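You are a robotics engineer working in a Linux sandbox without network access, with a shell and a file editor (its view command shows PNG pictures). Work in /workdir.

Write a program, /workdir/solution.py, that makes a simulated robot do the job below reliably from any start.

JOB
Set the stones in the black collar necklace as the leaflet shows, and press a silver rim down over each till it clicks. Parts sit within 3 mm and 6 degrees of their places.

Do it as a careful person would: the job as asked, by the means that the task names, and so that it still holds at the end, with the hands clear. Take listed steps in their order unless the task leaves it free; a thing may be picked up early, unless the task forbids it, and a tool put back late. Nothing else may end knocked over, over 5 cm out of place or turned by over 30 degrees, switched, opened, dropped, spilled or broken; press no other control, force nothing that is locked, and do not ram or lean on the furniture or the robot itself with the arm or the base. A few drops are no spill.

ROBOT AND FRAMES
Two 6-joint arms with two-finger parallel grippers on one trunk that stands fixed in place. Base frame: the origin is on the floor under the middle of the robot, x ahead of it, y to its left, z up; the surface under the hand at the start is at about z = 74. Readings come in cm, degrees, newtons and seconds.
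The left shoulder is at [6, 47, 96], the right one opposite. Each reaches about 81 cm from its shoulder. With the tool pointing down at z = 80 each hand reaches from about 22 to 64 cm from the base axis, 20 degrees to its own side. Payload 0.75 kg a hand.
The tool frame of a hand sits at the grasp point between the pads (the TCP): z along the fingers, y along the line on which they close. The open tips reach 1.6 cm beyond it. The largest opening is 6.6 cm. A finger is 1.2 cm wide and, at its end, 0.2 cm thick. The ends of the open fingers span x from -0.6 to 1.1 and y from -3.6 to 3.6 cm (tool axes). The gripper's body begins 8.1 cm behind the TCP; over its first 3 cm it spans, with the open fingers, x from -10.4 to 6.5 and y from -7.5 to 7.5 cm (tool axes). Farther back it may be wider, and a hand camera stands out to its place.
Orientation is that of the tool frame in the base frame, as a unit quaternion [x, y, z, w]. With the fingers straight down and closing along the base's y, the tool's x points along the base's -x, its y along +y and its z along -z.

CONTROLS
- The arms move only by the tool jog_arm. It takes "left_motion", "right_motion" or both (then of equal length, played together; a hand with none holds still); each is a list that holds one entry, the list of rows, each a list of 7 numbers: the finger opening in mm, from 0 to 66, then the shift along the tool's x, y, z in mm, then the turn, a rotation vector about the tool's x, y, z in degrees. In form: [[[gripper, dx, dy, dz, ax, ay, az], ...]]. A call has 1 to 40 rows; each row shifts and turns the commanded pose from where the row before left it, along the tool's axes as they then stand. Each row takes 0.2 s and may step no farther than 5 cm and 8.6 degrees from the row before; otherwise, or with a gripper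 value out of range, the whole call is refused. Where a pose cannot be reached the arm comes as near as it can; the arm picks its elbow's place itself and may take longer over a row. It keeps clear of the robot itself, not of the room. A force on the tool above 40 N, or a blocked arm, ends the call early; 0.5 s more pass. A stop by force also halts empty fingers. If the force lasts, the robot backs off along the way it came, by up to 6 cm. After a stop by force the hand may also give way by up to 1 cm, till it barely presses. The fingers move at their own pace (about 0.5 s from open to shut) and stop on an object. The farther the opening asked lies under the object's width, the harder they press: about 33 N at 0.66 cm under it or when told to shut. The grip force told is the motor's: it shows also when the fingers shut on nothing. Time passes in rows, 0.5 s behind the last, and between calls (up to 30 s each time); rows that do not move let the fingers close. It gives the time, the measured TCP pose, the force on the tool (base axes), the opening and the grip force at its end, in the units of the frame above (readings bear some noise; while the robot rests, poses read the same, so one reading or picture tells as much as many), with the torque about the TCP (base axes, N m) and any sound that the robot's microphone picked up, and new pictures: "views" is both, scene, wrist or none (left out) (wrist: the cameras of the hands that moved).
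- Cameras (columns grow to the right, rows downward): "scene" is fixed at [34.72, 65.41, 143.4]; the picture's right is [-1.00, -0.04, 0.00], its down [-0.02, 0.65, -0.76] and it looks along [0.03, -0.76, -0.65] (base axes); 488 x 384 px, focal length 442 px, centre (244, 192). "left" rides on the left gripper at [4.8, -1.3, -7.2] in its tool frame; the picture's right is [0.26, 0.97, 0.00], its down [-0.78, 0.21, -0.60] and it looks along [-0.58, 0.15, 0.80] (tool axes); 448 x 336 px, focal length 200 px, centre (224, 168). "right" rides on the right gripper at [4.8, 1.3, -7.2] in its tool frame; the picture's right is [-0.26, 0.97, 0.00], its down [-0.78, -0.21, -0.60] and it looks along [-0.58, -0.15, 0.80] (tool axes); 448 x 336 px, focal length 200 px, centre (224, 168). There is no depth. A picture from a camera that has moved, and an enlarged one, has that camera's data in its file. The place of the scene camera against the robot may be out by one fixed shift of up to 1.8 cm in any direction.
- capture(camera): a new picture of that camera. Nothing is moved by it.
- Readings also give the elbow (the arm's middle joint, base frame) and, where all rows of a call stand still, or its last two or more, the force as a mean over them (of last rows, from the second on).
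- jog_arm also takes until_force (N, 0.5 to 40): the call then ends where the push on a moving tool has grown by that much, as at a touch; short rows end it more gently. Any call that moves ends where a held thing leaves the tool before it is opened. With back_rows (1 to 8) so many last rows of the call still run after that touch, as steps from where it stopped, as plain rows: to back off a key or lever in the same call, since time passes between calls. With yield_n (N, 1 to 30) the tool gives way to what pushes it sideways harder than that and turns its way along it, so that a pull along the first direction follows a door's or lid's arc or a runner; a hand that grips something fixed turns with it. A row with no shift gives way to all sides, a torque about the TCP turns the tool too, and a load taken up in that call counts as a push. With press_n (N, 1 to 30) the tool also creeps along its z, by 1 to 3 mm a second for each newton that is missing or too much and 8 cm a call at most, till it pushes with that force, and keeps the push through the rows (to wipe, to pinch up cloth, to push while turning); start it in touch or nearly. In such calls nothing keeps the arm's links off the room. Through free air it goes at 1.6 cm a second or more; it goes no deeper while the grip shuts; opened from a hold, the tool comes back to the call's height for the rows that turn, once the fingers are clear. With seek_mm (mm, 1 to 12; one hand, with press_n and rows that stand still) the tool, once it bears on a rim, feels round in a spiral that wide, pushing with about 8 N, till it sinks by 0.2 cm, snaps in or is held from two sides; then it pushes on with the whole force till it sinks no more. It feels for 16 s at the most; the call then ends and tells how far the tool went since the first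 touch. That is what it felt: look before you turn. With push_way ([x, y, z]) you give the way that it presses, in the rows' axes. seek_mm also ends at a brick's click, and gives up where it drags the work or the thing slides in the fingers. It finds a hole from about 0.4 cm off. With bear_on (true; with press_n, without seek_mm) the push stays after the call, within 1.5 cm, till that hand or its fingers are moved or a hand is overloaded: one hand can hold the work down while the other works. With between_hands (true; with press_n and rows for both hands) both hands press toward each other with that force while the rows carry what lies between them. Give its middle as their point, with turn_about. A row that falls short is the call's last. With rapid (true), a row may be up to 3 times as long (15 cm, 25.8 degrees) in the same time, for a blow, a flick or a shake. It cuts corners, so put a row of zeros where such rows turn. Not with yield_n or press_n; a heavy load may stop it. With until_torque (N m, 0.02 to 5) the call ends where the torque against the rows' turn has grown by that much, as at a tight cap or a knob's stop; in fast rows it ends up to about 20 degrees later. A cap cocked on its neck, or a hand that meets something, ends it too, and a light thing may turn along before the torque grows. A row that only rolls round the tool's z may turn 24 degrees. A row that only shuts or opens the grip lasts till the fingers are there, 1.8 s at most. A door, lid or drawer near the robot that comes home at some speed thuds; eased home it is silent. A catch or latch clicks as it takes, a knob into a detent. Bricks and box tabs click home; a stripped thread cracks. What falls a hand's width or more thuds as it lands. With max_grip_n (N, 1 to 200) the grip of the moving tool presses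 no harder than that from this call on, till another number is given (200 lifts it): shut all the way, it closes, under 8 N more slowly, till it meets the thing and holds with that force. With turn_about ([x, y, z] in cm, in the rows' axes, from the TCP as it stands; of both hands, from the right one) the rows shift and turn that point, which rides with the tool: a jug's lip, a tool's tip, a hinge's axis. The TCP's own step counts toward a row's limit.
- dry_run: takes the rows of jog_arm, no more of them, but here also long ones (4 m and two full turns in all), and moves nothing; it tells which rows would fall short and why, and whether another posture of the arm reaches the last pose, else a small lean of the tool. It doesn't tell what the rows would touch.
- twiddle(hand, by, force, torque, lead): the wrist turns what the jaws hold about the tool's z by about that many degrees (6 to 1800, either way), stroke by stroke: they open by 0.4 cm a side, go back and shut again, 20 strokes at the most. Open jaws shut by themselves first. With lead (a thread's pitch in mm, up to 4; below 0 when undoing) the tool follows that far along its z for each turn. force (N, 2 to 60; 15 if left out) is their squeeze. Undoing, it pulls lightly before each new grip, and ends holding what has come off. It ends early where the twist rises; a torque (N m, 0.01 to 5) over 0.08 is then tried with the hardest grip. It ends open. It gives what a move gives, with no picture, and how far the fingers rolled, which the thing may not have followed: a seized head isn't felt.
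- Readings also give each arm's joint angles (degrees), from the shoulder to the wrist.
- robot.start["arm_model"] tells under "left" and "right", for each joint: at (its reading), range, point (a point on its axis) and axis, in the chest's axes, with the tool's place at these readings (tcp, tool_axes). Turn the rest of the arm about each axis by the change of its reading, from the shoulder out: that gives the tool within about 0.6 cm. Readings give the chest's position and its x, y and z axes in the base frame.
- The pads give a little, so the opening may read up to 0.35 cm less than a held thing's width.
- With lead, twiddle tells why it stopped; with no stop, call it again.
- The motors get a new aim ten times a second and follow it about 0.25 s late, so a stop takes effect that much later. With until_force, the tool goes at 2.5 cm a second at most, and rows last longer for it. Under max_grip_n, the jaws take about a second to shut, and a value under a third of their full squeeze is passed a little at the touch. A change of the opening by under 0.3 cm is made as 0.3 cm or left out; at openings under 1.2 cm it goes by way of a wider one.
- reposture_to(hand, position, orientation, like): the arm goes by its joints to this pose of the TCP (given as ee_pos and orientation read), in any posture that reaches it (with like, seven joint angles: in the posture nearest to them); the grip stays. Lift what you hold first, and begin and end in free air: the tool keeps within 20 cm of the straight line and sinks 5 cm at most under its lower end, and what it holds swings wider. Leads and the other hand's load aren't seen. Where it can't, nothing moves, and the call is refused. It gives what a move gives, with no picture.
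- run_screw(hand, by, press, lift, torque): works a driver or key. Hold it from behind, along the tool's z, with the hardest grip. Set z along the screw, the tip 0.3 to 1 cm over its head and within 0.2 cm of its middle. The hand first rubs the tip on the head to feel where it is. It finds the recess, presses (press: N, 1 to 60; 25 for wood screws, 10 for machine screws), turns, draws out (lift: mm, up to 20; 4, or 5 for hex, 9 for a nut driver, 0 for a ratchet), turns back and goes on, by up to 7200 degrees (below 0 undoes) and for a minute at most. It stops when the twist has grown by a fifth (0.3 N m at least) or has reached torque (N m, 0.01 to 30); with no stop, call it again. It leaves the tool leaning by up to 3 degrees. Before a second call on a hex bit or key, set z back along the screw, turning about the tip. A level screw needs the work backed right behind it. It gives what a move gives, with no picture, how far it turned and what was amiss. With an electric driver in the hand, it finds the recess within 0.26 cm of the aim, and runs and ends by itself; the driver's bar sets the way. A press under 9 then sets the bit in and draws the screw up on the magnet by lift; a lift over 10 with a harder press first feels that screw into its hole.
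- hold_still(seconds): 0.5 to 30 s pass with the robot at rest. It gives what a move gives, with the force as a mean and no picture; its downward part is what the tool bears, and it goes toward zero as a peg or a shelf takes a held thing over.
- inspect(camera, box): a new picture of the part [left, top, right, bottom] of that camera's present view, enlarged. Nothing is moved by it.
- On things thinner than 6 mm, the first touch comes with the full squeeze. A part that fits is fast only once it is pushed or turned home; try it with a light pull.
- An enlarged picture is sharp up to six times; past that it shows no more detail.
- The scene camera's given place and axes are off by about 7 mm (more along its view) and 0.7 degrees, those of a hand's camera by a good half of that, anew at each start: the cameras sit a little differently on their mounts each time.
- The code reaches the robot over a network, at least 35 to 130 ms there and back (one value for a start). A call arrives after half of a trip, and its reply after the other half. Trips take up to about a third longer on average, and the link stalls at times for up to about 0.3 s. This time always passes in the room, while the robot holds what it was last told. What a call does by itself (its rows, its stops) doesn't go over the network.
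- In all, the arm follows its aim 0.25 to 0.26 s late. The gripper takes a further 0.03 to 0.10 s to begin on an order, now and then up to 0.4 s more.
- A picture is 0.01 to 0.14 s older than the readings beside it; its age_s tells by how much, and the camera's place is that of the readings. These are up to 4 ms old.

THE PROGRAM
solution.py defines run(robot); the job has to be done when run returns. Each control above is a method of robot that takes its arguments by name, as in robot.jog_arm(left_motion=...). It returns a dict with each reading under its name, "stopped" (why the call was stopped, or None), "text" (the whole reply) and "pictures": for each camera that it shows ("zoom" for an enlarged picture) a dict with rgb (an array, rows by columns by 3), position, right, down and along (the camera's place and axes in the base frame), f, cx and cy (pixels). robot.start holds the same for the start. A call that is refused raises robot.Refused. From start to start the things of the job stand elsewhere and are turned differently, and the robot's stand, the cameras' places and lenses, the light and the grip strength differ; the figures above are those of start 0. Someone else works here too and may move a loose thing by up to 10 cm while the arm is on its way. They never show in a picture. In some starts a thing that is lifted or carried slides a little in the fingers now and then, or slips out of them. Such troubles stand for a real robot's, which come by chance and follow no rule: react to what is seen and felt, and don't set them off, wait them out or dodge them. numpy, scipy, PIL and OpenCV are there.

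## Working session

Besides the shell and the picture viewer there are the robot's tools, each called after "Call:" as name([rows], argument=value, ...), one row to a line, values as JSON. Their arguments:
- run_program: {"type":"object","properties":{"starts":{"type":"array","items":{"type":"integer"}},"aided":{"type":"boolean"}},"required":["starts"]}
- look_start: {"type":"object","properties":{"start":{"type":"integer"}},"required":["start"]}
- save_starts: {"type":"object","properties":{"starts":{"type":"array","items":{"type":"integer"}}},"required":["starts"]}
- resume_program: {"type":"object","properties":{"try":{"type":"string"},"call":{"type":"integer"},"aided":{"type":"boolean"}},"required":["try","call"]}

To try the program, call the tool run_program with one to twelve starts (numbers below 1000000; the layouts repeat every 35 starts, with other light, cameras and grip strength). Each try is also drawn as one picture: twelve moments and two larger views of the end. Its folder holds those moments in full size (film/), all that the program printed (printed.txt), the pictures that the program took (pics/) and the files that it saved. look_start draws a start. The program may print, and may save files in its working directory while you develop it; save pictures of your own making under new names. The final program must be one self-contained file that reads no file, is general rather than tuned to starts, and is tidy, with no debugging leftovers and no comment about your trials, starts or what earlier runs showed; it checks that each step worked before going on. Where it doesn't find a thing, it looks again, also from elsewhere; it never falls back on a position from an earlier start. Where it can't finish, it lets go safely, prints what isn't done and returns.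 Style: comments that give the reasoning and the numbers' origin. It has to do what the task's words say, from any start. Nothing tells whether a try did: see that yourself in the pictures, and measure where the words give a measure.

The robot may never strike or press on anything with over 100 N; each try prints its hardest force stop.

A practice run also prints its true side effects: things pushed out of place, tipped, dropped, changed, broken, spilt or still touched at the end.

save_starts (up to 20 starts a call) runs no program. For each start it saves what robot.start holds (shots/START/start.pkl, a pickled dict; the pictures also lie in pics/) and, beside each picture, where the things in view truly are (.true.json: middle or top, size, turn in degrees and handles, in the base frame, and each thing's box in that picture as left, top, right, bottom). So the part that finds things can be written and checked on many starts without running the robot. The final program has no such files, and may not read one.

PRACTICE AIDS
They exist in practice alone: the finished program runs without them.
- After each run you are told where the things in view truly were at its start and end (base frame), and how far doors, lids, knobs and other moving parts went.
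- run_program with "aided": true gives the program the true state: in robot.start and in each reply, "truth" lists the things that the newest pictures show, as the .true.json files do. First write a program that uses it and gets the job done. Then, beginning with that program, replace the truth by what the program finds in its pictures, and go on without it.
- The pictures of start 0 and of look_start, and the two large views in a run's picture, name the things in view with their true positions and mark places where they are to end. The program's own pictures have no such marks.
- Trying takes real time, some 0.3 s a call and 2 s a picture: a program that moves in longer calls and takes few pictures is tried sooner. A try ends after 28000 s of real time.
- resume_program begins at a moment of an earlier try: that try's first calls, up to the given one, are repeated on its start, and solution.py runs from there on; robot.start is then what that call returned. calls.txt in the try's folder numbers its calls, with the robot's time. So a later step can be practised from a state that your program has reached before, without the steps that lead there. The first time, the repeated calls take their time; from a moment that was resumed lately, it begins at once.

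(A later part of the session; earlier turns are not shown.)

```bash
cd /workdir/dev; cat src/35_room.py src/60_plan.py
```

```text
# ---------------------------------------------------------------- what stands where, and room for the hand
STAND_FRONT, STAND_TOP = 18., 83.3  # the robot's own stand
CLUTTER = 52.   # from this far beside the collar on, jars and the like stand on the table, up to 10 cm tall
TALLEST = 2.4   # cm over the board: a large rim on its edge beside it, or any part lying on it, is no higher
COLLAR_RADIUS, BOARD_BACK = 10., BOARD_MIDDLE[0] + BOARD_HALF[0]


@dataclass(eq=False)
class Cup:
    size: int
    angle: float

    def pose(self, collar, z=CUP_FLOOR):
        return compose(collar, (on_collar(self.angle, CUP_CIRCLE, z), np.eye(3)))


@dataclass(eq=False)
class Part:
    kind: Kind
    pose: tuple
    merit: float = 0        # of its fit in the survey
    examined: bool = False  # whether its kind and pose come from a close look
    upright: bool = False   # whether it was let go the right way up and hasn't been looked at since
    cup: Cup = None         # once it lies in its cup, or on it
    fast: bool = False      # whether a rim has clicked
    stances: list = field(default_factory=list)  # the tool axes that it has been taken or pressed with where it lies

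    @property
    def axis(self):
        return self.pose[1][:, 2]

    @property
    def middle(self):
        return self.pose[0] + self.axis * self.kind.height / 2

    @property
    def tilt(self):
        return angle_between(self.axis, UP)


def hand_points(opening):
    """Points on the fingers and on the low edges of the gripper's body, in the tool frame."""
    points = []
    for side in (1, -1):
        for back in (0, .3, .6, 1, 1.5, 2.2, 3.2, 4.5, 6):
            inner_back, outer_back, inner_front, outer_front = finger_section(side, opening, back)
            points += [inner_back, inner_front, *np.linspace(outer_back, outer_front, 4)]
    rails = (-10.4, -9.6), (-10.4, -8.1), (-8.9, -8.1), (5, -8.1), (6.5, -8.1), (6.5, -9.6)
    points += [[x, y, z] for x, z in rails for y in np.linspace(-7.5, 7.5, 11)]
    return np.array(points + [[x, y, -16] for x in (-10.4, 9) for y in (-7.5, 7.5)])


# The corners of the open fingers' ends, of the body's front and of the body with the camera farther back.
CORNERS = np.array([[x, y, z] for xs, width, z in (((-.2, .9), 3.6, TIP_Z), ((-10.4, 6.5), 7.5, -8.1), ((-10.4, 9), 7.5, -16))
                    for x in xs for y in (width, -width)])


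def above(across, up):
    """Distance to a thing that reaches down to the table, from the distances to its side and to its top."""
    return np.where((across > 0) & (up > 0), np.hypot(across, up), np.maximum(across, up))


class Room:
    def __init__(self, collar):
        self.collar = collar
        self.leaflet = BOARD_BACK + 1  # its foot, in the collar's frame: 2 to 6 cm behind the board
        self.parts = []
        self.cups = [Cup(size, angle) for size, a in enumerate(CUP_ANGLES) for angle in sorted({a, -a})]

    @property
    def board_top(self):
        return self.collar[0][2]

    def local(self, points):
        return (points - self.collar[0]) @ self.collar[1]

    def beside_board(self, points):
        """Distance from the board's edge, below zero on the board."""
        return (abs(self.local(points)[..., :2] - BOARD_MIDDLE) - BOARD_HALF).max(-1)

    def beside_collar(self, points):
        return np.linalg.norm(self.local(points)[..., :2], axis=-1) - COLLAR_RADIUS

    def ground(self, point):
        """The height of what a part lies on whose middle is there."""
        if self.beside_collar(point) < 0:
            return self.board_top + PLATE_TOP
        return self.board_top - BOARD_THICK * (self.beside_board(point) > .4)

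    def cup_near(self, point, reach):
        """The cup whose axis passes within reach of the point, or None."""
        return next((cup for cup in self.cups if np.linalg.norm((cup.pose(self.collar)[0] - point)[:2]) < reach), None)

    def on_table(self, points):
        """Whether points lie on the table's free part, between the robot's stand and the leaflet."""
        x, y, _ = np.moveaxis(self.local(points), -1, 0)
        return (points[..., 0] > STAND_FRONT + 1) & (abs(y) < CLUTTER) & (x < BOARD_BACK + np.where(abs(y) < 24, 5.5, 10))

    def move_collar(self, seen):
        """The board is loose and creeps under a push; what lies on it goes along."""
        collar = np.r_[seen[0][:2], self.board_top], turn(2, rotation_vector(seen[1])[2])
        for part in self.parts:
            if self.beside_board(part.middle) < .4:
                part.pose = compose(collar, relative(self.collar, part.pose))
        self.collar = collar

    def furniture(self, points):
        """Distance from the stand, the clutter and the leaflet, which leans back by 28 degrees; a lamp hangs to its left."""
        x, y, z = np.moveaxis(self.local(points), -1, 0)
        leaflet = self.leaflet + np.where(y < 25, .46 * (z + BOARD_THICK), 4) - x
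        return np.min([leaflet, above(CLUTTER - abs(y), z - 10), above(points[..., 0] - STAND_FRONT, points[..., 2] - STAND_TOP) - 1], 0)

    def posts(self, without=()):
        """Everything on the table and the board as upright cylinders: x, y, top and radius."""
        posts = [(*self.collar[0] + DISC_TOP * UP, COLLAR_RADIUS)]
        posts += [(*cup.pose(self.collar, CUP_TOP)[0], STONE_RADII[cup.size] + CUP_WALL)
                  for cup in self.cups if cup not in without]
        for part in self.parts:
            if part in without or part.cup in without:
                continue
            kind = part.kind
            if part.cup and kind.hue:
                posts += [(*part.pose[0] + SHOULDER_HEIGHT * UP, kind.radius),
                          (*part.pose[0] + kind.height * UP, kind.radius - LEDGE - .1)]
            else:
                # Only a part that is home is known to the mm.
                hull = kind.hull(part.pose, 0 if part.cup else .25)
                posts.append((*part.middle[:2], hull[:, 2].max(), np.linalg.norm((hull - part.middle)[:, :2], axis=1).max()))
        return np.array(posts)

    def gaps(self, points, posts):
        """Distance of points from the nearest of the posts and the furniture."""
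        gaps = self.furniture(points)
        low = points[..., 2] < self.board_top + 5
        near = points[low]
        gap = above(np.linalg.norm(near[:, None, :2] - posts[:, :2], axis=2) - posts[:, 3], near[:, 2:] - posts[:, 2])
        gaps[low] = np.minimum(gaps[low], gap.min(1))
        return gaps

    def headroom(self, poses):
        """How far the open hand stays from the furniture and above all that lies about."""
        points = poses[0][..., None, :] + CORNERS @ np.swapaxes(poses[1], -1, -2)
        return np.minimum(self.furniture(points), points[..., 2] - self.board_top - TALLEST).min(-1)


def strain(q):
    """How awkward a posture is; infinite where the arm can't take it or follows its aim badly."""
    _, shoulder, elbow, forearm, wrist, roll = np.moveaxis(q, -1, 0)
    with np.errstate(invalid="ignore"):
        # Nearly stretched, or with the wrist nearly straight, small steps of the hand need large ones of the joints.
        fine = (shoulder < 67) & (elbow > 34) & (elbow < 165) & (abs(forearm) < 100) & (wrist > 18) & (wrist < 120) \
            & (abs(roll) < 168)
    cost = (np.maximum(60 - elbow, 0) / 15) ** 2 + (np.maximum(35 - wrist, 0) / 12) ** 2 + (forearm / 70) ** 2 \
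        + (np.maximum(abs(roll) - 150, 0) / 20) ** 2 + (np.maximum(elbow - 140, 0) / 15) ** 2
    return np.where(fine, cost, np.inf)


def effort(q, other):
    """About the seconds that the arm takes between two postures."""
    return (abs(q - other) * [1.5, 1.5, 1.5, 1, 1, 1]).max(-1) / 40


def route(arm, room, start, goal):
    """Joint angles along a free way on which the TCP goes straight if it can, or None."""
    q = np.linspace(start, goal, 21)
    position, axes = forward(arm.side, q + arm.offsets)
    line = np.linspace(position[0], position[-1], 21)
    need = min(room.headroom((position[[0, -1]], axes[[0, -1]])).min() - .3, 1)
    for share, rise in ((1, 0), (1, 2), (.5, 3), (0, 3), (.5, 6), (0, 6), (0, 10), (0, 0)):
        way = position + share * (line - position) + rise * np.sin(np.linspace(0, np.pi, 21))[:, None] * UP
        path = arm.joints_for((way, axes)) if share or rise else q
        with np.errstate(invalid="ignore"):
            smooth = abs(np.diff(path, axis=0)).max() < 25 and path[:, 2].min() > min(start[2], goal[2], 32) - 1 \
                and (path > Q_MIN + 2).all() and (path < Q_MAX - 2).all() and path[:, 4].min() > min(start[4], goal[4], 12) - 1
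        if smooth and room.headroom((way, axes)).min() > need:
            # Rows of at most 3.5 cm and 7.5 degrees.
            turns = np.linalg.norm(rotation_vector(np.swapaxes(axes[:-1], 1, 2) @ axes[1:]), axis=1)
            rows = np.r_[0, np.cumsum(np.maximum(np.linalg.norm(np.diff(way, axis=0), axis=1) / 3.5, turns / 7.5) + 1e-6)]
            at = np.linspace(0, rows[-1], int(np.ceil(rows[-1])) + 1)[1:]
            return np.stack([np.interp(at, rows, column) for column in path.T], 1)
    return None


def drawn_in(q, share):
    """The posture on the way to one with the hand 20 cm up, well away from everything, and not swung round."""
    return q + share * (np.r_[q[0], 5, 105, q[3], 60, q[5]] - q)


def travel(arm, room, pose):
    """Through free air to a pose; where there is no direct way, the hand swings round with the arm drawn in."""
    start, goal = arm.q, arm.joints_for(pose)
    if np.isfinite(goal).all():
        for share in (0, .3, .6, 1):
            stops = [start, drawn_in(start, share), drawn_in(goal, share), goal] if share else [start, goal]
            legs = [route(arm, room, a, b) for a, b in zip(stops, stops[1:])]
            if all(leg is not None for leg in legs):
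                return arm.follow(np.vstack(legs))
    raise Failed("no free way")


def rise(arm, room, clearance=1.):
    """Straight up till the hand is over all that lies about; at full stretch also a little toward the shoulder."""
    position, axes = arm.pose
    lowest = (position + CORNERS @ axes.T)[:, 2].min()
    height = room.board_top + TALLEST + clearance - lowest
    if height > .3:
        inward = unit((SHOULDER[arm.side] - position) * [1, 1, 0])
        for slant in (0, .2, .5, 1):
            path = arm.joints_for((position + np.outer([.3, .6, 1], height * (UP + slant * inward)), axes))
            if np.isfinite(path).all() and (path[:, 2] > 25).all():
                return arm.follow(path)


# In the hand camera's picture, this ray (column 224, row 70) passes well over the fingertips.
CLEAR_RAY = unit([0, -.49, 1])


def views(arm, room, point, distance):
    """Postures from which the camera sees a point at that distance: joints, tool poses, sight lines and strain."""
    heading, lean = (grid.ravel() for grid in np.meshgrid(np.arange(0, 360, 12), np.arange(-54, 43, 6)))
    axes = tool_axes(heading, lean)
    sight = axes @ arm.mount[1] @ CLEAR_RAY
    position = point - distance * sight - axes @ arm.mount[0]
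    q = arm.joints_for((position, axes))
    cost = np.where(room.headroom((position, axes)) > 1 + distance / 12, strain(q), np.inf)
    good = np.isfinite(cost)
    return q[good], list(zip(position[good], axes[good])), sight[good], cost[good]
# ---------------------------------------------------------------- choosing a grasp
# The fingers always close level and across the part's axis. A grasp then has one angle of its own, its slant:
# the lean that the tool has when the part in it is level.
TIP_GAP = .25                   # the fingertips stay this far over the part's base, so that it can enter its cup
LEAN_RANGE = -56, 46            # beyond these the gripper's body is lower than the fingertips' ground
ON_EDGE = 86                    # a part stands within some 10 degrees of 90; if it topples, then onto its base
HEADINGS = np.arange(0, 360, 7.5)
DETOUR = 14                     # the cost of laying a part down and taking it up again


def wrapped(degrees):
    return (degrees + 180) % 360 - 180


def slant_of(axis_in_tool):
    return np.degrees(np.arctan2(axis_in_tool[..., 0], -axis_in_tool[..., 2]))


def pad_point(limits):
    """Where the grip point goes in the tool frame: as far inside the pads as it can while, for each (lean, depth)
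    of the limits, the fingertips reach no more than the depth below it."""
    x, back = (grid.ravel() for grid in np.meshgrid(np.arange(-.2, .9, .02), np.arange(0, .7, .02)))
    inside = np.min([back, x - TIP_BACK + SLOPE_BACK * back, TIP_FRONT + SLOPE_FRONT * back - x], 0)
    worth = np.minimum(inside, .45) - .05 * (abs(x - .35) + back)
    for lean, depth in limits:
        sine, cosine = np.sin(np.radians(lean)), np.cos(np.radians(lean))
        worth -= 10 * np.maximum(back * cosine + np.maximum((x - TIP_BACK) * sine, (x - TIP_FRONT) * sine) - depth, 0)
    best = worth.argmax()
    return np.array([x[best], 0, TIP_Z - back[best]])


def flop(arm, q):
    """Near 1 where the hand's weight doesn't hold the wrist to one side of its play, so that it may swing unseen."""
    elbow, wrist, tcp, axes = links(arm.side, q)
    moment = np.cross(tcp + axes @ [-2, 0, -10] - wrist, UP)
    forearm = unit(wrist - elbow)
    about = np.stack([forearm, unit(np.cross(forearm, axes[..., 2]))])
    return np.exp(-((about * moment).sum(-1) / .8) ** 2).sum(0)


def stance_cost(arm, room, poses, opening, posts, beside_board=False):
    """What speaks against having the tool in each of these poses; infinite where it can't be."""
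    q = arm.joints_for(poses)
    cost = strain(q)
    good = np.flatnonzero(np.isfinite(cost))
    if len(good):
        local = hand_points(opening)
        body = local[:, 2] < -8
        points = poses[0][good, None] + local @ np.swapaxes(poses[1][good], 1, 2)
        gaps, height = room.gaps(points, posts), points[..., 2] - room.board_top
        board = above(room.beside_board(points), height)
        fingers = np.minimum(gaps, board if beside_board else np.inf)[:, ~body].min(1)
        hand = np.min([gaps, board, height + BOARD_THICK], 0)[:, body].min(1)
        cost[good] += np.where((fingers > -.2) & (hand > .15), 0, np.inf) + .7 * flop(arm, q[good]) \
            + 6 * np.exp(-np.maximum(fingers, -.2) / .15) + np.exp(-np.maximum(fingers, 0) / .6) \
            + 5 * np.exp(-np.maximum(hand, 0) / .5)
    return cost


def repeats(axes, part):
    """What has failed is better not done the same way again: a cost for each earlier stance within 22 degrees."""
    return sum(3 * (np.einsum("nij,ij->n", axes, before) > 2.85) for before in part.stances)


@dataclass
class Put:
    cost: float
    axes: np.ndarray
    spot: np.ndarray = None  # where the grip point is to be; None for the part's cup
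    tilt: float = 0


@dataclass
class Plan:
    cost: float
    arm: Arm
    axes: np.ndarray
    pad: np.ndarray
    opening: float


class Planner:
    """Finds how a part can be brought to a cup, or a step nearer to it."""

    def __init__(self, arms, room, part, cup):
        self.arms, self.room, self.part, self.cup, self.kind = arms, room, part, cup, part.kind
        self.lies_in = room.cup_near(part.pose[0], 1)
        self.posts = room.posts([part, self.lies_in] if self.lies_in else [part])
        self.posts_at_cup = room.posts([part, cup])
        self.spots = {}
        # What setting the part costs at best, and the arms that come near that.
        costs = [min(self.into_cup(arm, slant, pad_point([(slant, GRIP_HEIGHT - TIP_GAP)])).cost for slant in range(-36, 39, 6))
                 for arm in arms]
        self.least = min(costs)
        self.takers = [arm for arm, cost in zip(arms, costs) if cost <= self.least + 4]

    def into_cup(self, arm, slant, pad):
        if not -40 <= slant <= 40:
            return Put(np.inf, None)
        axes = tool_axes(HEADINGS, slant)
        point = grip_point(self.cup.pose(self.room.collar))
        cost = stance_cost(arm, self.room, (point - axes @ pad, axes), 2 * self.kind.radius + .3, self.posts_at_cup)
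        # From about 22 degrees of lean the camera sees the cup best.
        return Put(cost.min() + ((slant - 22) / 30) ** 2, axes[cost.argmin()])

    def free_spots(self, arm, takers):
        """A few places with nothing near, in easy reach of this arm and of one of those that take the part on."""
        if (arm, takers) not in self.spots:
            room = self.room
            grid = np.array([[x, y, 0.] for x in range(28, 58, 2) for y in range(-36, 37, 2)])
            room_round = np.min([(np.linalg.norm(grid[:, None, :2] - self.posts[:, :2], axis=2) - self.posts[:, 3]).min(1),
                                 abs(room.beside_board(grid)) + .5], 0)

            def stretch(hand):
                return (np.maximum(abs(np.linalg.norm((grid - SHOULDER[hand.side])[:, :2], axis=1) - 46) - 5, 0) / 5) ** 2

            cost = stretch(arm) + np.min([stretch(taker) for taker in takers], 0) + 60 * np.exp(-room_round / 1.1) \
                + .02 * np.linalg.norm((grid - self.part.middle)[:, :2], axis=1) + .1 * np.maximum(32 - grid[:, 0], 0)
            spots = self.spots[arm, takers] = []
            for _ in range(3):
                best = grid[cost.argmin()]
                spots.append((cost.min(), best + room.ground(best) * UP))
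                cost = np.where(np.linalg.norm(grid - best, axis=1) < 7, np.inf, cost)
        return self.spots[arm, takers]

    def onto_table(self, arm, slant, pad):
        """Lay the part flat, or nearly so that it drops flat. Where the tool can't lean far enough for that, as with
        a part that lay upside down, stand it on its edge: that leaves a quarter turn for the next grasp."""
        best = Put(np.inf, None)
        tilts = [tilt for tilt in (0, 10, -10, 20, -20, ON_EDGE, -ON_EDGE) if LEAN_RANGE[0] <= wrapped(slant + tilt) <= LEAN_RANGE[1]]
        for tilt in [tilt for tilt in tilts if abs(tilt) < 45] or tilts:
            lean, on_edge = wrapped(slant + tilt), abs(tilt) > 45
            axes = tool_axes(HEADINGS, lean)
            for spot_cost, spot in self.free_spots(arm, (arm,) if on_edge else tuple(self.takers)):
                point = spot + self.kind.rest_height(tilt) * UP
                cost = spot_cost + stance_cost(arm, self.room, (point - axes @ pad, axes), 2 * self.kind.radius + 1.2, self.posts)
                if on_edge:
                    # The next grasp comes from the side of the part's top.
                    again = tool_axes(HEADINGS + 180 * (tilt > 0), -48)
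                    cost += DETOUR + stance_cost(arm, self.room, (point - again @ pad, again), 2 * self.kind.radius + 1.2, self.posts)
                else:
                    cost += (tilt / 10) ** 2
                if DETOUR + cost.min() < best.cost:
                    best = Put(DETOUR + cost.min(), axes[cost.argmin()], point, tilt)
        return best

    def grasps(self):
        """The ways to take the part as it lies, each with its slant."""
        part, kind, room = self.part, self.kind, self.room
        level = abs(part.axis[2]) > .96
        azimuth = np.degrees(np.arctan2(part.axis[1], part.axis[0]))
        point = grip_point(part.pose)
        depth = kind.rest_height(part.tilt) - TIP_GAP + .05 * (part.tilt > 90)
        if self.lies_in and kind.hue:
            # The fingers have to close over the cup's wall, or they take the collar.
            depth = np.clip(point[2] - room.board_top - CUP_TOP - .2, .03, depth)
        for headings in [HEADINGS] if level else [azimuth + back + np.array([-6, 0, 6]) for back in (0, 180)]:
            upright = part.axis @ tool_axes(headings, 0)
            for slant in range(-180, 180, 3):
                leans = wrapped(slant - slant_of(upright))
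                lean = np.median(leans)
                if not LEAN_RANGE[0] <= lean <= LEAN_RANGE[1]:
                    continue
                # The fingertips keep off the ground here, and off it again when the part is level or on its edge.
                later = (slant, GRIP_HEIGHT - TIP_GAP) if LEAN_RANGE[0] - 20 <= slant <= LEAN_RANGE[1] + 20 else \
                    (slant - ON_EDGE * np.sign(slant), kind.radius - TIP_GAP)
                pad = pad_point([(lean, depth), later])
                axes = tool_axes(headings, leans)
                extra = (upright[:, 1] / .08) ** 2 + np.where((leans < LEAN_RANGE[0]) | (leans > LEAN_RANGE[1]), np.inf, 0)
                extra += repeats(axes, part)
                for arm in self.arms:
                    for spare in (1.2, .6):
                        opening = 2 * kind.radius + spare
                        cost = extra + (1.2 - spare) * 3 + stance_cost(arm, room, (point - axes @ pad, axes), opening, self.posts,
                                                                       level and room.beside_board(point) > .4)
                        if np.isfinite(cost.min()):
                            yield slant, Plan(cost.min(), arm, axes[cost.argmin()], pad, opening)
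                        if cost.min() < 3 or not np.isfinite(strain(arm.joints_for((point - axes @ pad, axes)))).any():
                            break

    def best(self):
        """The grasp that is best together with what follows it, or None."""
        grasps = sorted(self.grasps(), key=lambda entry: entry[1].cost)
        least, best = np.inf, None
        for slant, plan in grasps:
            if plan.cost < least:
                total = plan.cost + self.into_cup(plan.arm, slant, plan.pad).cost
                least, best = (total, plan) if total < least else (least, best)
        for slant, plan in grasps:
            if plan.cost + DETOUR + self.least < least:
                total = plan.cost + self.onto_table(plan.arm, slant, plan.pad).cost + self.least
                least, best = (total, plan) if total < least else (least, best)
        if best:
            best.cost = least
        return best


def pressing(arms, room, rim, arm_out):
    """How to press on a rim's top face with both fingertips, or None. The tool always leans a little, so that it is
    known which corner of the tips bears; but not much, since a leaning wrist gives way under the push."""
    radius, posts = STONE_RADII[rim.kind.size], room.posts([rim.cup])
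    top = rim.cup.pose(room.collar, CUP_FLOOR + RIM_HEIGHT)[0]
    best = Plan(np.inf, None, None, None, 2 * radius + .06)  # the face runs from 0.15 within the radius to 0.35 beyond
    for arm in arms:
        for lean in (-15, -9, 9, 15, 21, 27, 33, 39):
            axes, corner = tool_axes(HEADINGS, lean), np.array([TIP_BACK if lean > 0 else TIP_FRONT, 0, TIP_Z])
            poses = top - axes @ corner, axes
            cost = stance_cost(arm, room, poses, best.opening, posts) + repeats(axes, rim) + (lean / 25) ** 2 + (lean < 0) \
                + .3 * np.nan_to_num(effort(arm.joints_for(poses), arm.q)) + 1.5 * (arm is not arm_out)
            if cost.min() < best.cost:
                best = Plan(cost.min(), arm, axes[cost.argmin()], corner, best.opening)
    return best if best.arm else None
```

```bash
cd /workdir/dev; cat src/70_eyes.py
```

```text
# ---------------------------------------------------------------- looking about
SURE = 4.5  # a rim with this merit in the survey is one; corners and shadows stay under it, and so do a few rims


def parking(arm):
    """Over the table's near corner on the arm's own side, clear of the other arm's work."""
    return np.array([28, -42. * MIRROR[arm.side], 97]), turn(1, 180)


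def steep(sight):
    return (angle_between(sight, -UP) / 25) ** 2


class Lookout:
    """Works one arm at a time, and keeps the room's model up to date with the hands' cameras."""

    def __init__(self, robot):
        self.robot = robot
        self.arms = [Arm(robot, side) for side in MIRROR]
        # The collar has to be in the reach of both hands, so the search for it starts straight ahead.
        self.room = Room((np.array([56, 0, TABLE_GUESS + BOARD_THICK]), np.eye(3)))

    def use(self, arm):
        if arm is not self.arm:
            travel(self.arm, self.room, parking(self.arm))
            self.arm = arm

    def look_at(self, point, distance, half_height, wish, arms=None):
        """A picture of a point from about that distance; wish(sight lines, joints) is the cost of a view."""
        for farther in (1, 1.3, 1.7):
            options = []
            for arm in arms or self.arms:
                q, poses, sight, cost = views(arm, self.room, point, distance * farther)
                if len(q):
                    cost = cost + wish(sight, q) + .3 * effort(q, arm.q) + 2.5 * (arm is not self.arm)
                    options.append((cost.min(), arm, poses[cost.argmin()]))
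            if options:
                _, arm, pose = min(options, key=lambda option: option[0])
                self.use(arm)
                travel(arm, self.room, pose)
                return arm.look(point, half_height, .15)
        raise Failed("no view")

    def get_ready(self):
        """Find where each camera sits on its hand, where the collar is and how far each joint reads wrong."""
        for arm in self.arms:
            arm.restart(inverse(arm.side, *parking(arm)))
        for arm in self.arms:
            self.use(arm)
            for opening in (4.5, 3.5, 5.5):
                arm.grip(opening)
                if fit_mount(arm):
                    break
                # The fingertips didn't stand out against what is behind them.
                travel(arm, self.room, (arm.pose[0] + [4, 7 * MIRROR[arm.side], 0], parking(arm)[1]))
        self.find_collar()
        sightings = []
        for arm in self.arms[::1 if self.arm is self.arms[0] else -1]:
            used = []

            def unlike_before(sight, q):
                apart = np.min([np.linalg.norm((q - other) * [1, 1, 1, 1, 1, .3], axis=1) for other in used], 0) if used else 0
                return steep(sight) / 3 - apart / 15

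            for distance in (42, 34, 26, 20, 20, 17):
                middle = compose(self.room.collar, ([-2, 0, DISC_TOP], np.eye(3)))[0]
                picture = self.look_at(middle, distance, 11, unlike_before, [arm])
                used.append(picture.q)
                yaw = rotation_vector(self.room.collar[1])[2]
                fit = search_collar(picture, self.room.collar[0], 5, yaw + np.arange(-9, 10, 3))
                if fit:
                    sightings.append((arm, picture, fit, arm.doubt(fit.pose[0])))
                    calibrate(self.arms, self.room, sightings)

    def find_collar(self):
        for shift in ([0, 0, 0], [-6, -14, 0], [-6, 14, 0], [-14, 0, 0]):
            point = self.room.collar[0] + shift
            picture = self.look_at(point, 42, 24, lambda sight, q: steep(sight))
            fit = search_collar(picture, point, 22, np.arange(0, 360, 5))
            if fit:
                return self.room.move_collar(fit.pose)
        raise Failed("the collar is not to be seen")

    def survey(self, middle, radius, enough=lambda: False, on_collar_too=True):
        """Look over the table within that radius, picture by picture, till all of it is seen or enough is found."""
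        room = self.room
        cells = np.array([[x, y, room.board_top] for x in range(21, 80, 3) for y in range(-66, 67, 3)])
        cells = cells[room.on_table(cells) & (np.linalg.norm((cells - middle)[:, :2], axis=1) < radius)]
        cells = cells[(room.beside_collar(cells) > 0) | on_collar_too]
        while len(cells) and not enough():
            # A picture takes in some 11 cm all round; go on where that brings most, the arm's own side first.
            gain = (np.linalg.norm(cells[:, None] - cells, axis=2) < 11).sum(1)
            far = np.linalg.norm(cells - SHOULDER[self.arm.side], axis=1) + np.linalg.norm(cells - self.arm.pose[0], axis=1)
            target = cells[np.argmax(gain - .4 * far)]
            seen = np.linalg.norm(cells - target, axis=1) < 4
            try:
                picture = self.look_at(target, 32, 12, lambda sight, q: steep(sight))
            except Halted:
                raise
            except Failed:
                cells = cells[~seen]
                continue
            seen |= np.all([picture.shows(cells + offset) for offset in circle(0, 3, 2.4)[0]], 0)
            cells = cells[~seen]
            for part in spot_parts(picture, room, target, on_collar_too):
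                self.note(part)

    def note(self, part):
        """Enter a part in the room, unless it is one that is known better already."""
        room = self.room
        cup = room.cup_near(part.middle, .6)
        if cup and not part.kind.hue and not any(other.cup is cup for other in room.parts):
            return  # an empty cup is a ring too
        for other in room.parts:
            apart = np.linalg.norm((other.middle - part.middle)[:2])
            if other.cup:
                if apart < (1.2 if other.kind is part.kind or (other.kind in RIMS and not part.kind.hue) else 0):
                    return
            elif apart < 2.2 and (other.kind is part.kind or not (other.kind.hue and part.kind.hue)):
                # Colour is surer than a ring.
                if not other.examined and (bool(part.kind.hue), part.merit) > (bool(other.kind.hue), other.merit):
                    other.kind, other.pose, other.merit = part.kind, part.pose, part.merit
                return
        room.parts.append(part)

    def examine(self, part):
        """Make sure of a part's kind and pose from two close, slanting views; says whether it is there."""
        room, pictures, point = self.room, [], part.middle

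        def slanting(sight, q):
            # From straight above, a part looks much the same either way up.
            cost = ((angle_between(sight, -UP) - 40) / 10) ** 2
            for picture in pictures:
                cost += (np.maximum(55 - angle_between(sight, point - picture.pose[0]), 0) / 12) ** 2
            return cost

        for _ in range(2):
            pictures.append(self.look_at(point, 16, 3.6, slanting, [self.arm] if pictures else None))
            if part.kind.hue:
                mask = next(colour_masks(pictures[-1], [part.kind])) * pictures[-1].free
                if mask.sum() < (.8 * part.kind.radius * pictures[-1].scale(point)) ** 2:
                    return False
        kinds = [part.kind] if part.kind.hue else RIMS
        tilts, part.upright = range(0, 46 if part.upright else 181, 15), False
        kind, fits = identify(pictures, room, kinds, point, directions(tilts, 15), 1.8)[0]
        if sum(fit.matched for fit in fits) < .45 * sum(fit.length for fit in fits) or sum(map(merit, fits)) < 2:
            return False
        axis = fits[0].pose[1][:, 2]
        middles = [fit.pose[0] + axis * kind.height / 2 for fit in fits]
        middle = crossing(pictures, middles)
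        if middle[2] > room.board_top + TALLEST:
            return False  # it is printed on the leaflet
        room.leaflet = max(room.leaflet, room.local(middle)[0] + kind.radius + .8)
        if room.beside_collar(middle) < 1:
            pose = middle - axis * kind.height / 2, axes_along(axis)
        else:
            # With nothing to lean on, a part that is nearly level is level.
            if angle_between(axis, UP) < (12 if abs(room.beside_board(middle)) < 2.5 else 25):
                axis = UP
            pose = resting(room, kind, middle + 20 * UP, middle, axis)
        part.kind, part.pose, part.examined = kind, pose, True
        return True
```

```bash
cd /workdir/dev; cat src/80_hands.py
```

```text
# ---------------------------------------------------------------- taking and setting a part
SQUEEZE = .8        # cm under a part's width: from 0.66 on the grip has its full 33 N
PAD_GIVE = .11      # cm that the opening then reads under the width, give or take 0.06
CENTRED = .08       # cm: a rim's mouth is that much wider than the cup, and a stone's chamfer more
HOVER = .8          # of a part's base over its seat: clear of the cup's wall, and little enough for a stone to drop
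RESTING = .15       # of a rim's base over the seat, before it has clicked
GRIP_PUSHES = 8, 13                     # N; from about 17 on, the rim slides up between the fingers
TIP_PUSHES = 10, 16, 21, 25, 29, 33     # N; a push fit needs up to about 25


class CollarLost(Failed):
    def __init__(self):
        super().__init__("the collar isn't where it was")


def good(fit, share=.42):
    return fit.length > 2 and fit.matched > share * fit.length


def tip_heights(tool, opening, pose):
    """How far the corners of the fingertips lie over the plane of this pose's base."""
    corners = np.vstack([finger_section(side, opening, 0) for side in (1, -1)]) @ tool[1].T + tool[0]
    return (corners - pose[0]) @ pose[1][:, 2]


def regain(arm, room):
    """After a stop: up by rows, which need no knowledge of the aim, and then tell the robot the aim anew."""
    for height in (2, 1):
        try:
            rise(arm, room, height)
        except Halted:
            continue
    for share in (.1, .5, 1):
        try:
            return arm.restart(drawn_in(arm.q, share))
        except arm.robot.Refused:
            continue


class Setter(Lookout):
    def __init__(self, robot):
        super().__init__(robot)
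        self.part = None    # the part in the hand
        self.held = None    # and its pose in the tool frame

    def lower(self, position, axes):
        """A short way in nearly free air; the last cm is left to Arm.ease."""
        arm = self.arm
        goal = arm.joints_for((position, axes))
        if not np.isfinite(goal).all():
            raise Failed("out of reach")
        arm.follow(np.linspace(arm.q, goal, 3)[1:])

    def take(self, part, plan):
        """Close the fingers on a part, going by two pictures on the way down."""
        self.use(plan.arm)
        arm, kind, pose = self.arm, part.kind, part.pose

        def over(axes, height):
            return grip_point(pose) - axes @ plan.pad + height * UP

        tips = tip_heights((over(plan.axes, 0), plan.axes), plan.opening, (pose[0], np.eye(3))).min() + pose[0][2]
        clear = kind.hull(pose)[:, 2].max() - tips + .4
        arm.opening = plan.opening
        part.stances.append(plan.axes)
        part.examined = False
        travel(arm, self.room, (over(plan.axes, clear + 2.7), plan.axes))
        for reach in (1.6, .8):
            tilt_doubt = 1 if part.tilt < 1 else 3
            fit = refit(arm.look(grip_point(pose), 3.2), kind, pose, reach, [.4] * 3 + [tilt_doubt] * 3)
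            if not good(fit):
                raise Failed(f"the {kind.name} isn't where it was")
            pose = fit.pose[0], pose[1] if part.tilt < 1 else fit.pose[1]
            if reach > 1:
                self.lower(over(plan.axes, clear), plan.axes)
        for height in (clear - .3, .5, 0):
            if height == 0 or np.linalg.norm(over(arm.pose[1], height) - arm.pose[0]) > .25:
                arm.ease(over(arm.pose[1], height))
        arm.grip(2 * kind.radius - SQUEEZE)
        # The next size, and a stone's cup, are at least 0.3 cm wider or narrower.
        if abs(arm.width + PAD_GIVE - 2 * kind.radius) > .17:
            raise Failed(f"what the fingers hold isn't as wide as the {kind.name}")
        # Closing centres the part between the fingers and squares it to them.
        position, axes = relative(arm.pose, pose)
        axis = unit(axes[:, 2] * [1, 0, 1])
        self.part, self.held = part, (grip_point((position, axes)) * [1, 0, 1] - GRIP_HEIGHT * axis, axes_along(axis))

    def lift(self):
        """Lift the part and see just how it sits in the fingers."""
        arm, part = self.arm, self.part
        arm.ease(arm.pose[0] + .7 * UP, touching=True)
        rise(arm, self.room, .8)
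        picture = arm.look(grip_point(compose(arm.pose, self.held)), 2.5)
        expected = compose(picture.tool, self.held)
        fit = refit(picture, part.kind, expected, .4, [.1] * 3 + [1.5 if part.tilt < 1 else 3] * 3)
        self.held = relative(picture.tool, fit.pose)
        if not self.watch_hold(picture):
            raise Failed(f"the {part.kind.name} sits badly in the fingers")

    def watch_hold(self, picture):
        """Follow the part if it has slid in the fingers; says whether its pose there is known."""
        kind, pose = self.part.kind, compose(picture.tool, self.held)
        if self.arm.empty:
            raise Failed(f"the {kind.name} slipped out")
        stayed = align(picture, lambda at: kind.outline(at, picture.pose[0]), pose, [.01] * 3 + [.1] * 3, [1.5])
        free = refit(picture, kind, pose, .6, [.2] * 3 + [6] * 3)
        # A free fit always gains a little, and may catch on the cup behind; so it has to be clearly better.
        slid = merit(free) > merit(stayed) + .2 * stayed.length and good(free, .5)
        if slid:
            self.held = relative(picture.tool, free.pose)
        return slid or good(stayed, .35)

    def let_go(self, spare):
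        arm = self.arm
        arm.grip(arm.width + spare)
        self.part = None
        arm.ease(arm.pose[0] + .9 * UP, touching=True)
        rise(arm, self.room, .8)

    def lay_down(self, put):
        """Set the part on the table or the board, feeling for it, since its height is only known to some mm."""
        arm, part = self.arm, self.part

        def over(axes, height):
            return put.spot - axes @ grip_point(self.held) + height * UP

        travel(arm, self.room, (over(put.axes, 4.5), put.axes))
        self.lower(over(put.axes, 1.4), put.axes)
        arm.ease(over(arm.pose[1], .6))
        for depth in (.3, .7, 1.1):
            arm.ease(over(arm.pose[1], -depth), touching=True)
            if arm.pose[0][2] > over(arm.pose[1], .3 - depth)[2]:
                break
        arm.relax()
        pose = compose(arm.pose, self.held)
        middle = pose[0] + pose[1][:, 2] * part.kind.height / 2
        part.pose = resting(self.room, part.kind, middle + 20 * UP, middle, pose[1][:, 2] if abs(put.tilt) > 45 else UP)
        part.examined, part.stances = put.tilt == 0, []
        self.let_go(1.2)

    def line_up(self, cup, axes, hover, centred):
        """Bring the held part, or else the point of the hand that self.held names, to hover over a cup. Hand and cup
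        are measured in the same picture, so the arm's errors drop out. Gives the cup's seat as this arm sees it,
        or None if the part has slid and needs a new stance."""
        arm, room, part = self.arm, self.room, self.part
        seat, slant = cup.pose(room.collar)[0], slant_of(self.held[1][:, 2])

        def over(axes, height):
            return seat - axes @ self.held[0] + height * UP

        travel(arm, room, (over(axes, 3.5), axes))
        for look in range(10):
            picture = arm.look(seat + .6 * UP, 6)
            if part:
                self.watch_hold(picture)
                if abs(slant_of(self.held[1][:, 2]) - slant) > 3:
                    rise(arm, room)
                    return None
                picture.block(part.kind.hull(compose(picture.tool, self.held), .05))
            fit = track_collar(arm, room, picture)
            if not good(fit):
                raise CollarLost()
            seat = cup.pose(fit.pose)[0]
            miss = arm.pose[0] - over(arm.pose[1], 0)
            if look == 0:
                # Where there is a stone already, its dome has to be cleared.
                self.lower(over(axes, 1.4 if part and part.kind.hue else 2), axes)
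            elif look > 1 and np.hypot(*miss[:2]) < centred * (1 + max(look - 5, 0) / 4) and miss[2] < hover + .2:
                return seat
            else:
                arm.ease(over(arm.pose[1], hover))
        raise Failed("the hand won't line up with the cup")

    def press(self, rim, goal, pushes):
        """Go down to the goal and push harder and harder till the rim clicks; then take the hand away."""
        arm = self.arm
        arm.clicked = False
        try:
            arm.ease(goal, touching=True)
            arm.push(3, arm.q)
            anchor = arm.q
            for newtons in pushes:
                if not arm.clicked:
                    arm.push(newtons, anchor)
            arm.relax()
            self.let_go(.5 if self.part else 0)
        except Halted:
            # Let go before anything else, or the rim takes the collar up with it.
            self.part = None
            arm.grip(arm.width + .5)
            regain(arm, self.room)
        finally:
            rim.fast = arm.clicked
            if rim.fast:
                rim.cup = self.room.cup_near(rim.pose[0], 1)

    def see_collar(self, picture, cup, kind):
        """The collar in this picture, whatever lies in this cup masked; notes where it has got to."""
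        free = picture.free.copy()
        picture.block(kind.hull(cup.pose(self.room.collar), .3))
        fit = track_collar(self.arm, self.room, picture)
        picture.free = free
        if not good(fit):
            raise CollarLost()
        self.room.move_collar(fit.pose)
        return fit.pose

    def sits_in(self, picture, kind, cup):
        """Whether a stone lies in the middle of its cup, or a rim well enough on it to be pressed."""
        seat = cup.pose(self.see_collar(picture, cup, kind))
        if kind.hue:
            return colour_miss(picture, kind, seat) < .16  # under 0.1 when seated, over 0.2 when it rides on the wall
        fit = refit(picture, kind, seat, .8, [.4, .4, .1, 5, 5, 5])
        position, axes = relative(seat, fit.pose)
        return good(fit) and np.hypot(*position[:2]) < .35 and angle_between(axes[:, 2], UP) < 12

    def check_seat(self, part, cup):
        """Look from where the hand is, and in doubt from a little farther off."""
        point = cup.pose(self.room.collar, 1)[0]
        sits = self.sits_in(self.arm.look(point, 6), part.kind, cup) or part.fast \
            or self.sits_in(self.look_at(point, 16, 6, lambda sight, q: steep(sight), [self.arm]), part.kind, cup)
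        part.cup, part.upright = cup if sits else None, True
        if not sits:
            raise Failed(f"the {part.kind.name} doesn't sit right")

    def set_in(self, cup, seat):
        """From the hover: drop the stone, or push the rim on. Lowered any farther, a stone would be cocked by the
        fingertips landing on the cup's wall."""
        arm, part = self.arm, self.part
        part.pose, part.stances = cup.pose(self.room.collar), []
        if part.kind.hue:
            self.let_go(.5)
        else:
            self.press(part, seat - arm.pose[1] @ self.held[0] + (RESTING + .1) * UP, GRIP_PUSHES)
        self.check_seat(part, cup)

    def press_home(self, rim):
        """Press on the top face of a rim that rests on its cup."""
        plan = pressing(self.arms, self.room, rim, self.arm)
        if plan is None:
            raise Failed(f"there is no way to press the {rim.kind.name}")
        rim.stances.append(plan.axes)
        self.use(plan.arm)
        arm = self.arm
        arm.opening, self.held = plan.opening, (plan.pad, plan.axes.T)
        # The face is 0.5 cm wide, so the fingertips needn't be as well centred as a part.
        seat = self.line_up(rim.cup, plan.axes, RESTING + RIM_HEIGHT + .4, 1.6 * CENTRED)
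        self.press(rim, seat - arm.pose[1] @ plan.pad + (RESTING + RIM_HEIGHT - .1) * UP, TIP_PUSHES)
        self.check_seat(rim, rim.cup)
        if not rim.fast:
            raise Failed(f"the {rim.kind.name} didn't click")
```

```bash
cd /workdir/dev; cat src/90_main.py; cat xlog.py
```

```text
# ---------------------------------------------------------------- the job
ATTEMPTS = 22   # steps for each kind of part: two that both lie upside down take about ten
PRESSES = 4     # a rim that hasn't clicked after so many is taken off and set anew


class Job(Setter):
    def __init__(self, robot):
        super().__init__(robot)
        self.lost_at = None

    def open_cups(self, kind):
        """The cups that are ready for a part of this kind, from right to left."""
        room = self.room
        cups = [cup for cup in room.cups if cup.size == kind.size
                and sum(part.cup is cup for part in room.parts) == (0 if kind.hue else 1)]
        return sorted(cups, key=lambda cup: cup.pose(room.collar)[0][1])

    def unpressed(self, kind):
        return [part for part in self.room.parts if part.kind is kind and kind in RIMS and part.cup and not part.fast]

    def loose(self, kinds):
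        """The parts of these kinds that aren't in a cup or on one, the surest first."""
        return sorted((part for part in self.room.parts if part.kind in kinds and not part.cup),
                      key=lambda part: (not (part.examined or part.stances), -part.merit))

    def all_seen(self):
        wanted = len(self.room.cups)
        return len(self.loose(STONES)) >= wanted and sum(part.merit > SURE for part in self.loose(RIMS)) >= wanted \
            and len(self.loose(SPARES)) >= len(SPARES)

    def forget(self, part):
        self.room.parts.remove(part)
        if part.stances or part.kind.hue or part.merit > SURE:
            self.lost_at = part.middle

    def search(self, kind):
        """A part is wanting: it was moved, has rolled off, was taken for another size, or was overlooked."""
        doubtful = [part for part in self.loose(RIMS) if not part.examined and not kind.hue]
        if doubtful:
            part = min(doubtful, key=lambda part: (abs(part.kind.size - kind.size), -part.merit))
            if not self.examine(part):
                self.forget(part)
        else:
            for part in self.loose(STONES + RIMS):
                self.room.parts.remove(part)
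            self.survey(self.room.collar[0], 60)

    def choose(self, kind):
        """The part to go on with, and its cup."""
        room, cups = self.room, self.open_cups(kind)
        parts = sorted(self.loose([kind])[:len(cups)], key=lambda part: part.middle[1])
        if not parts:
            return None, None
        # What lies on the collar is in the way, so it comes first; else begin on the side of the arm that is out.
        part = next((part for part in parts if room.beside_collar(part.middle) < 0), parts[-1 if self.arm.side == "left" else 0])
        if len(parts) == len(cups) and room.beside_collar(part.middle) > 0:
            return part, cups[parts.index(part)]
        return part, min(cups, key=lambda cup: np.linalg.norm(cup.pose(room.collar)[0] - part.middle))

    def step(self, kind):
        """Bring one part of this kind home, or a step nearer to that."""
        for rim in self.unpressed(kind):
            if len(rim.stances) < PRESSES:
                return self.press_home(rim)
            rim.cup = None
        if self.lost_at is not None:
            middle, self.lost_at, count = self.lost_at, None, len(self.loose([kind]))
            self.survey(middle, 13, lambda: sum(part.merit > SURE or bool(kind.hue) for part in self.loose([kind])) > count)
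        part, cup = self.choose(kind)
        if part is None:
            return self.search(kind)
        if not part.examined:
            if not self.examine(part):
                return self.forget(part)
            if part.kind is not kind:
                return
        planner = Planner(self.arms, self.room, part, cup)
        plan = planner.best()
        if plan is None:
            part.examined = False
            raise Failed(f"there is no way to take the {kind.name}")
        self.take(part, plan)
        self.lift()
        self.deliver(planner)

    def deliver(self, planner):
        """Take the held part to its cup; where this hand can't do that with this hold, lay it down for a better one."""
        for _ in range(3):
            put = planner.into_cup(self.arm, slant_of(self.held[1][:, 2]), grip_point(self.held))
            if put.cost > planner.least + 2 * DETOUR or tip_heights(ORIGIN, self.arm.width, self.held).min() < -.05:
                break
            seat = self.line_up(planner.cup, put.axes, HOVER, CENTRED)
            if seat is not None:
                return self.set_in(planner.cup, seat)
        self.put_aside(planner)

    def put_aside(self, planner):
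        put = planner.onto_table(self.arm, slant_of(self.held[1][:, 2]), grip_point(self.held))
        if put.axes is None:
            # No free place suits this hold, so the part goes back to where it came from.
            put = Put(0, self.part.stances[-1], grip_point(self.part.pose), self.part.tilt)
        self.lay_down(put)

    def review_stones(self):
        """Before the first rim goes on: see that no stone has been knocked out of its cup since it was set."""
        room = self.room
        picture = self.look_at(compose(room.collar, ([-5, 0, CUP_TOP], np.eye(3)))[0], 24, 10, lambda sight, q: steep(sight))
        free = picture.free.copy()
        fit = track_collar(self.arm, room, picture)
        picture.free = free
        for part in [part for part in room.parts if part.cup]:
            if not good(fit) or colour_miss(picture, part.kind, part.cup.pose(fit.pose)) > .25:
                point = part.cup.pose(room.collar, 1)[0]
                self.look_at(point, 16, 6, lambda sight, q: steep(sight))
                self.attempt(self.check_seat, part, part.cup)

    def recover(self, why):
        """Get the hand free and empty after a step has failed."""
        arm, part = self.arm, self.part
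        fell_at = arm.pose[0]
        if not part:
            arm.grip(max(arm.opening, arm.width + .6))
        if isinstance(why, Halted):
            regain(arm, self.room)
        if part and arm.empty:
            self.part = None
            self.room.parts.remove(part)
            self.lost_at = fell_at
        rise(arm, self.room)
        if isinstance(why, CollarLost):
            self.find_collar()
        if self.part:
            cup = next(cup for cup in self.room.cups if cup.size == part.kind.size)
            self.put_aside(Planner(self.arms, self.room, part, cup))

    def attempt(self, action, *arguments):
        """Do a step; if it fails, clear up after it. Says whether it went through."""
        try:
            action(*arguments)
            return True
        except Failed as failure:
            why = failure
        for _ in range(3):
            print(f"Trying again: {why}.")
            try:
                self.recover(why)
                break
            except Failed as failure:
                why = failure
        return False

    def finish(self, kinds):
        for kind in kinds:
            for _ in range(ATTEMPTS):
                if self.open_cups(kind) or self.unpressed(kind):
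                    self.attempt(self.step, kind)

    def work(self):
        if not any(self.attempt(self.get_ready) for _ in range(2)):
            return
        self.attempt(self.survey, self.room.collar[0], 46, self.all_seen, False)
        # The leaflet's order: the stones from the middle outward, and then the rims in the same way.
        self.finish(STONES)
        self.attempt(self.review_stones)
        self.finish(STONES + RIMS)

    def clear_hands(self):
        if self.part:
            self.let_go(1)
        rise(self.arm, self.room)
        travel(self.arm, self.room, parking(self.arm))


def run(robot):
    job = Job(robot)
    job.work()
    job.attempt(job.clear_hands) or job.attempt(job.clear_hands)
    for kind in STONES + RIMS:
        done = sum(part.fast or bool(kind.hue and part.cup) for part in job.room.parts if part.kind is kind)
        wanting = sum(cup.size == kind.size for cup in job.room.cups) - done
        if wanting:
            print(f"Not done: {wanting} x {kind.name}.")
# ---- development logging only
import pickle,time,traceback,functools
np.set_printoptions(suppress=True,precision=2,linewidth=220)
OUT=open('out.txt','w',buffering=1); LOG=[]; JOB=[None]; _print=print
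def now(): return max(a.reply['time'] for a in JOB[0].arms) if JOB[0] else 0
def P(*a): _print('%4.0f'%now(),*a,file=OUT)
def print(*a): P('!!',*a); (_print(*a) if a[0].startswith('Not') else None)
def pack(pic): return dict(shot=dict(jpg=cv2.imencode('.png',pic.rgb)[1],f=pic.focal,cx=pic.centre[0]+.5,cy=pic.centre[1]+.5),pose=pic.pose,free=np.packbits(pic.free),tool=pic.tool,q=pic.q)
def keep(tag,pics,**k):
    LOG.append(dict(tag=tag,t=now(),pics=[pack(p) for p in pics],collar=JOB[0].room.collar,side=JOB[0].arm.side,**k)); return '#%d'%(len(LOG)-1)
def tr(name,pt,r=2.5):
    T=[t for t in JOB[0].arm.reply.get('truth',[]) if t['name'].endswith(name.split()[-1]) and np.linalg.norm(np.array(t['centre'])-pt)<r]
    return ' '.join('<%s %s T%s>'%(t['name'].split()[0],t['centre'],t['tilt']) for t in T)
def wrap(owner,name,after=None,before=None):
    f=getattr(owner,name) if owner else globals()[name]
    @functools.wraps(f)
    def g(*a,**k):
        if before: before(*a,**k)
        r=f(*a,**k)
        if after: after(r,*a,**k)
        return r
    if owner: setattr(owner,name,g)
    else: globals()[name]=g
def fs(f): return '%.2f/%.1f'%(f.matched/max(f.length,.01),f.length)
def ps(p): return '%s %s T%.0f'%(p.kind.name,p.middle.round(1),p.tilt)
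wrap(Job,'__init__',lambda r,s,robot: JOB.__setitem__(0,s))
wrap(None,'fit_mount',lambda r,a: r or P('mount failed',a.side))
wrap(None,'search_collar',lambda r,pic,*a: r or P('no collar',keep('nocollar',[pic])))
wrap(Lookout,'get_ready',lambda r,s: P('ready',s.room.collar[0],*[a.offsets.round(1) for a in s.arms]))
wrap(None,'spot_parts',lambda r,pic,room,mid,oc: keep('tile',[pic],pt=mid))
wrap(Lookout,'survey',lambda r,s,m,rad,*a: P('survey',m,rad,'; '.join('%s %.0f,%.0f T%.0f m%.0f'%(p.kind.name[:2]+p.kind.name.split()[1][:3],*p.middle[:2],p.tilt,p.merit) for p in s.room.parts if not p.cup)))
def _id(r,pics,room,kinds,point,axes,reach):
    if len(pics)>1: P(' identify',keep('examine',pics,kinds=[k.name for k in kinds],pt=point,best=(r[0][0].name,[f.pose for f in r[0][1]])),' | '.join('%s T%.0f m%.1f'%(k.name[:6],angle_between(f[0].pose[1][:,2],UP),sum(map(merit,f))) for k,f in r),*map(fs,r[0][1]))
wrap(None,'identify',_id)
wrap(Lookout,'examine',lambda r,s,p: P('examined',r,ps(p),tr(p.kind.name,p.middle)))
def _plan(r,s):
    if r: P('PLAN',ps(s.part),'cup',s.cup.angle,r.arm.side,'cost %.1f slant %.0f lean %.0f'%(r.cost,slant_of(s.part.axis@r.axes),slant_of(r.axes[2])),'pad',r.pad,'open %.1f'%r.opening)
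wrap(Planner,'best',_plan)
CTX=['']
def ctx(n): return lambda *a,**k: CTX.__setitem__(0,n)
def _refit(r,pic,kind,pose,reach,spread):
    n=keep(CTX[0],[pic],kind=kind.name,fit=r.pose,prior=pose); d=twist_between(pose,r.pose)
    if CTX[0]!='watch': P('  refit',CTX[0],n,fs(r),d[:3],'%.1f'%angle_between(pose[1][:,2],r.pose[1][:,2]))
    else:
        st=align(pic,lambda at: kind.outline(at,pic.pose[0]),pose,[.01]*3+[.1]*3,[1.5]); W[:]=[n,fs(st),fs(r),'%.2f %.0f'%(np.linalg.norm(d[:3]),angle_between(pose[1][:,2],r.pose[1][:,2]))]
W=[]
wrap(None,'refit',_refit)
wrap(Setter,'take',lambda r,s,p,pl: P('  took w %.2f'%(s.arm.width-2*p.kind.radius),'off pad',grip_point(s.held)-pl.pad,'tipgap %.2f'%tip_heights(ORIGIN,s.arm.width,s.held).min()),ctx('take'))
wrap(Setter,'lift',lambda r,s: P('  lifted',*W,'tipgap %.2f'%tip_heights(ORIGIN,s.arm.width,s.held).min()),ctx('lift'))
H=[None]
wrap(Setter,'watch_hold',lambda r,s,pic: (s.held is not H[0] or not r) and P('  HOLD slid',s.held is not H[0],'known',r,*W),lambda s,pic:(ctx('watch')(),H.__setitem__(0,s.held)))
CUP=[None]
def _track(r,arm,room,pic):
    s=JOB[0]
    if CUP[0]: P('   over',*(W if s.part else [keep('overp',[pic],pt=CUP[0].pose(r.pose)[0])]),'collar',fs(r),relative(CUP[0].pose(r.pose),compose(pic.tool,s.held))[0])
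    else: P('   collar',fs(r),r.pose[0]-room.collar[0])
wrap(None,'track_collar',_track)
wrap(Setter,'line_up',lambda *a: CUP.__setitem__(0,None),lambda s,cup,*a: CUP.__setitem__(0,cup))
wrap(Job,'recover',None,lambda *a: CUP.__setitem__(0,None))
PU=[]; P0=[None]
def _push(r,a,n,anchor):
    d=a.pose[0]-P0[0]; PU.append('%d:z%.2f,xy%.2f,F%.0f/%.0f%s'%(n,d[2],np.hypot(*d[:2]),np.hypot(*a.force[:2]),a.force[2],' SNAP'*a.clicked))
wrap(Arm,'push',_push,lambda a,n,anchor: n==3 and (P0.__setitem__(0,a.pose[0]),PU.clear()))
_send=Arm.send
def send(a,*x,**k):
    try: return _send(a,*x,**k)
    except Halted as e: P('  HALT',str(e)[:90],a.force,'heard',a.reply.get('heard'),a.pose[0]); raise
Arm.send=send
wrap(Setter,'press',lambda r,s,rim,goal,pushes: P('  press','tips' if len(pushes)>2 else 'grip',rim.fast,*PU,tr('rim',rim.pose[0],2)))
wrap(None,'pressing',lambda r,arms,room,rim,out: P('PRESS',rim.kind.name,'cup',rim.cup.angle,r and '%s lean %.0f cost %.1f'%(r.arm.side,slant_of(r.axes[2]),r.cost)))
wrap(None,'colour_miss',lambda r,pic,k,pose: P('   colour %.2f'%r,k.name,keep('colour',[pic],kind=k.name,fit=pose,prior=pose)))
wrap(Setter,'sits_in',lambda r,s,pic,k,cup: P('  SITS',r,k.name,tr(k.name,cup.pose(s.room.collar)[0],1.5)),ctx('sits'))
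class Abort(Exception): pass
FAILS=[0]
def _budget(s,*a):
    if FAILS[0]>MAXFAIL or now()>MAXTIME: raise Abort('budget')
MAXFAIL,MAXTIME=9,1500
wrap(Job,'step',None,_budget)
wrap(Job,'recover',None,lambda *a: FAILS.__setitem__(0,FAILS[0]+1))
wrap(Setter,'lay_down',lambda r,s,put: P('  laid',tr('stone',put.spot),tr('rim',put.spot)),lambda s,put: P('  LAY',put.spot,'tilt',put.tilt,'lean %.0f'%slant_of(put.axes[2]),'cost %.1f'%put.cost))
_run=run
def run(robot):
    try: _run(robot); P('END')
    except Abort: P('ABORT'); _print('abort')
    except BaseException: P(traceback.format_exc()); raise
    finally: pickle.dump(LOG,open('log.pkl','wb'))
```

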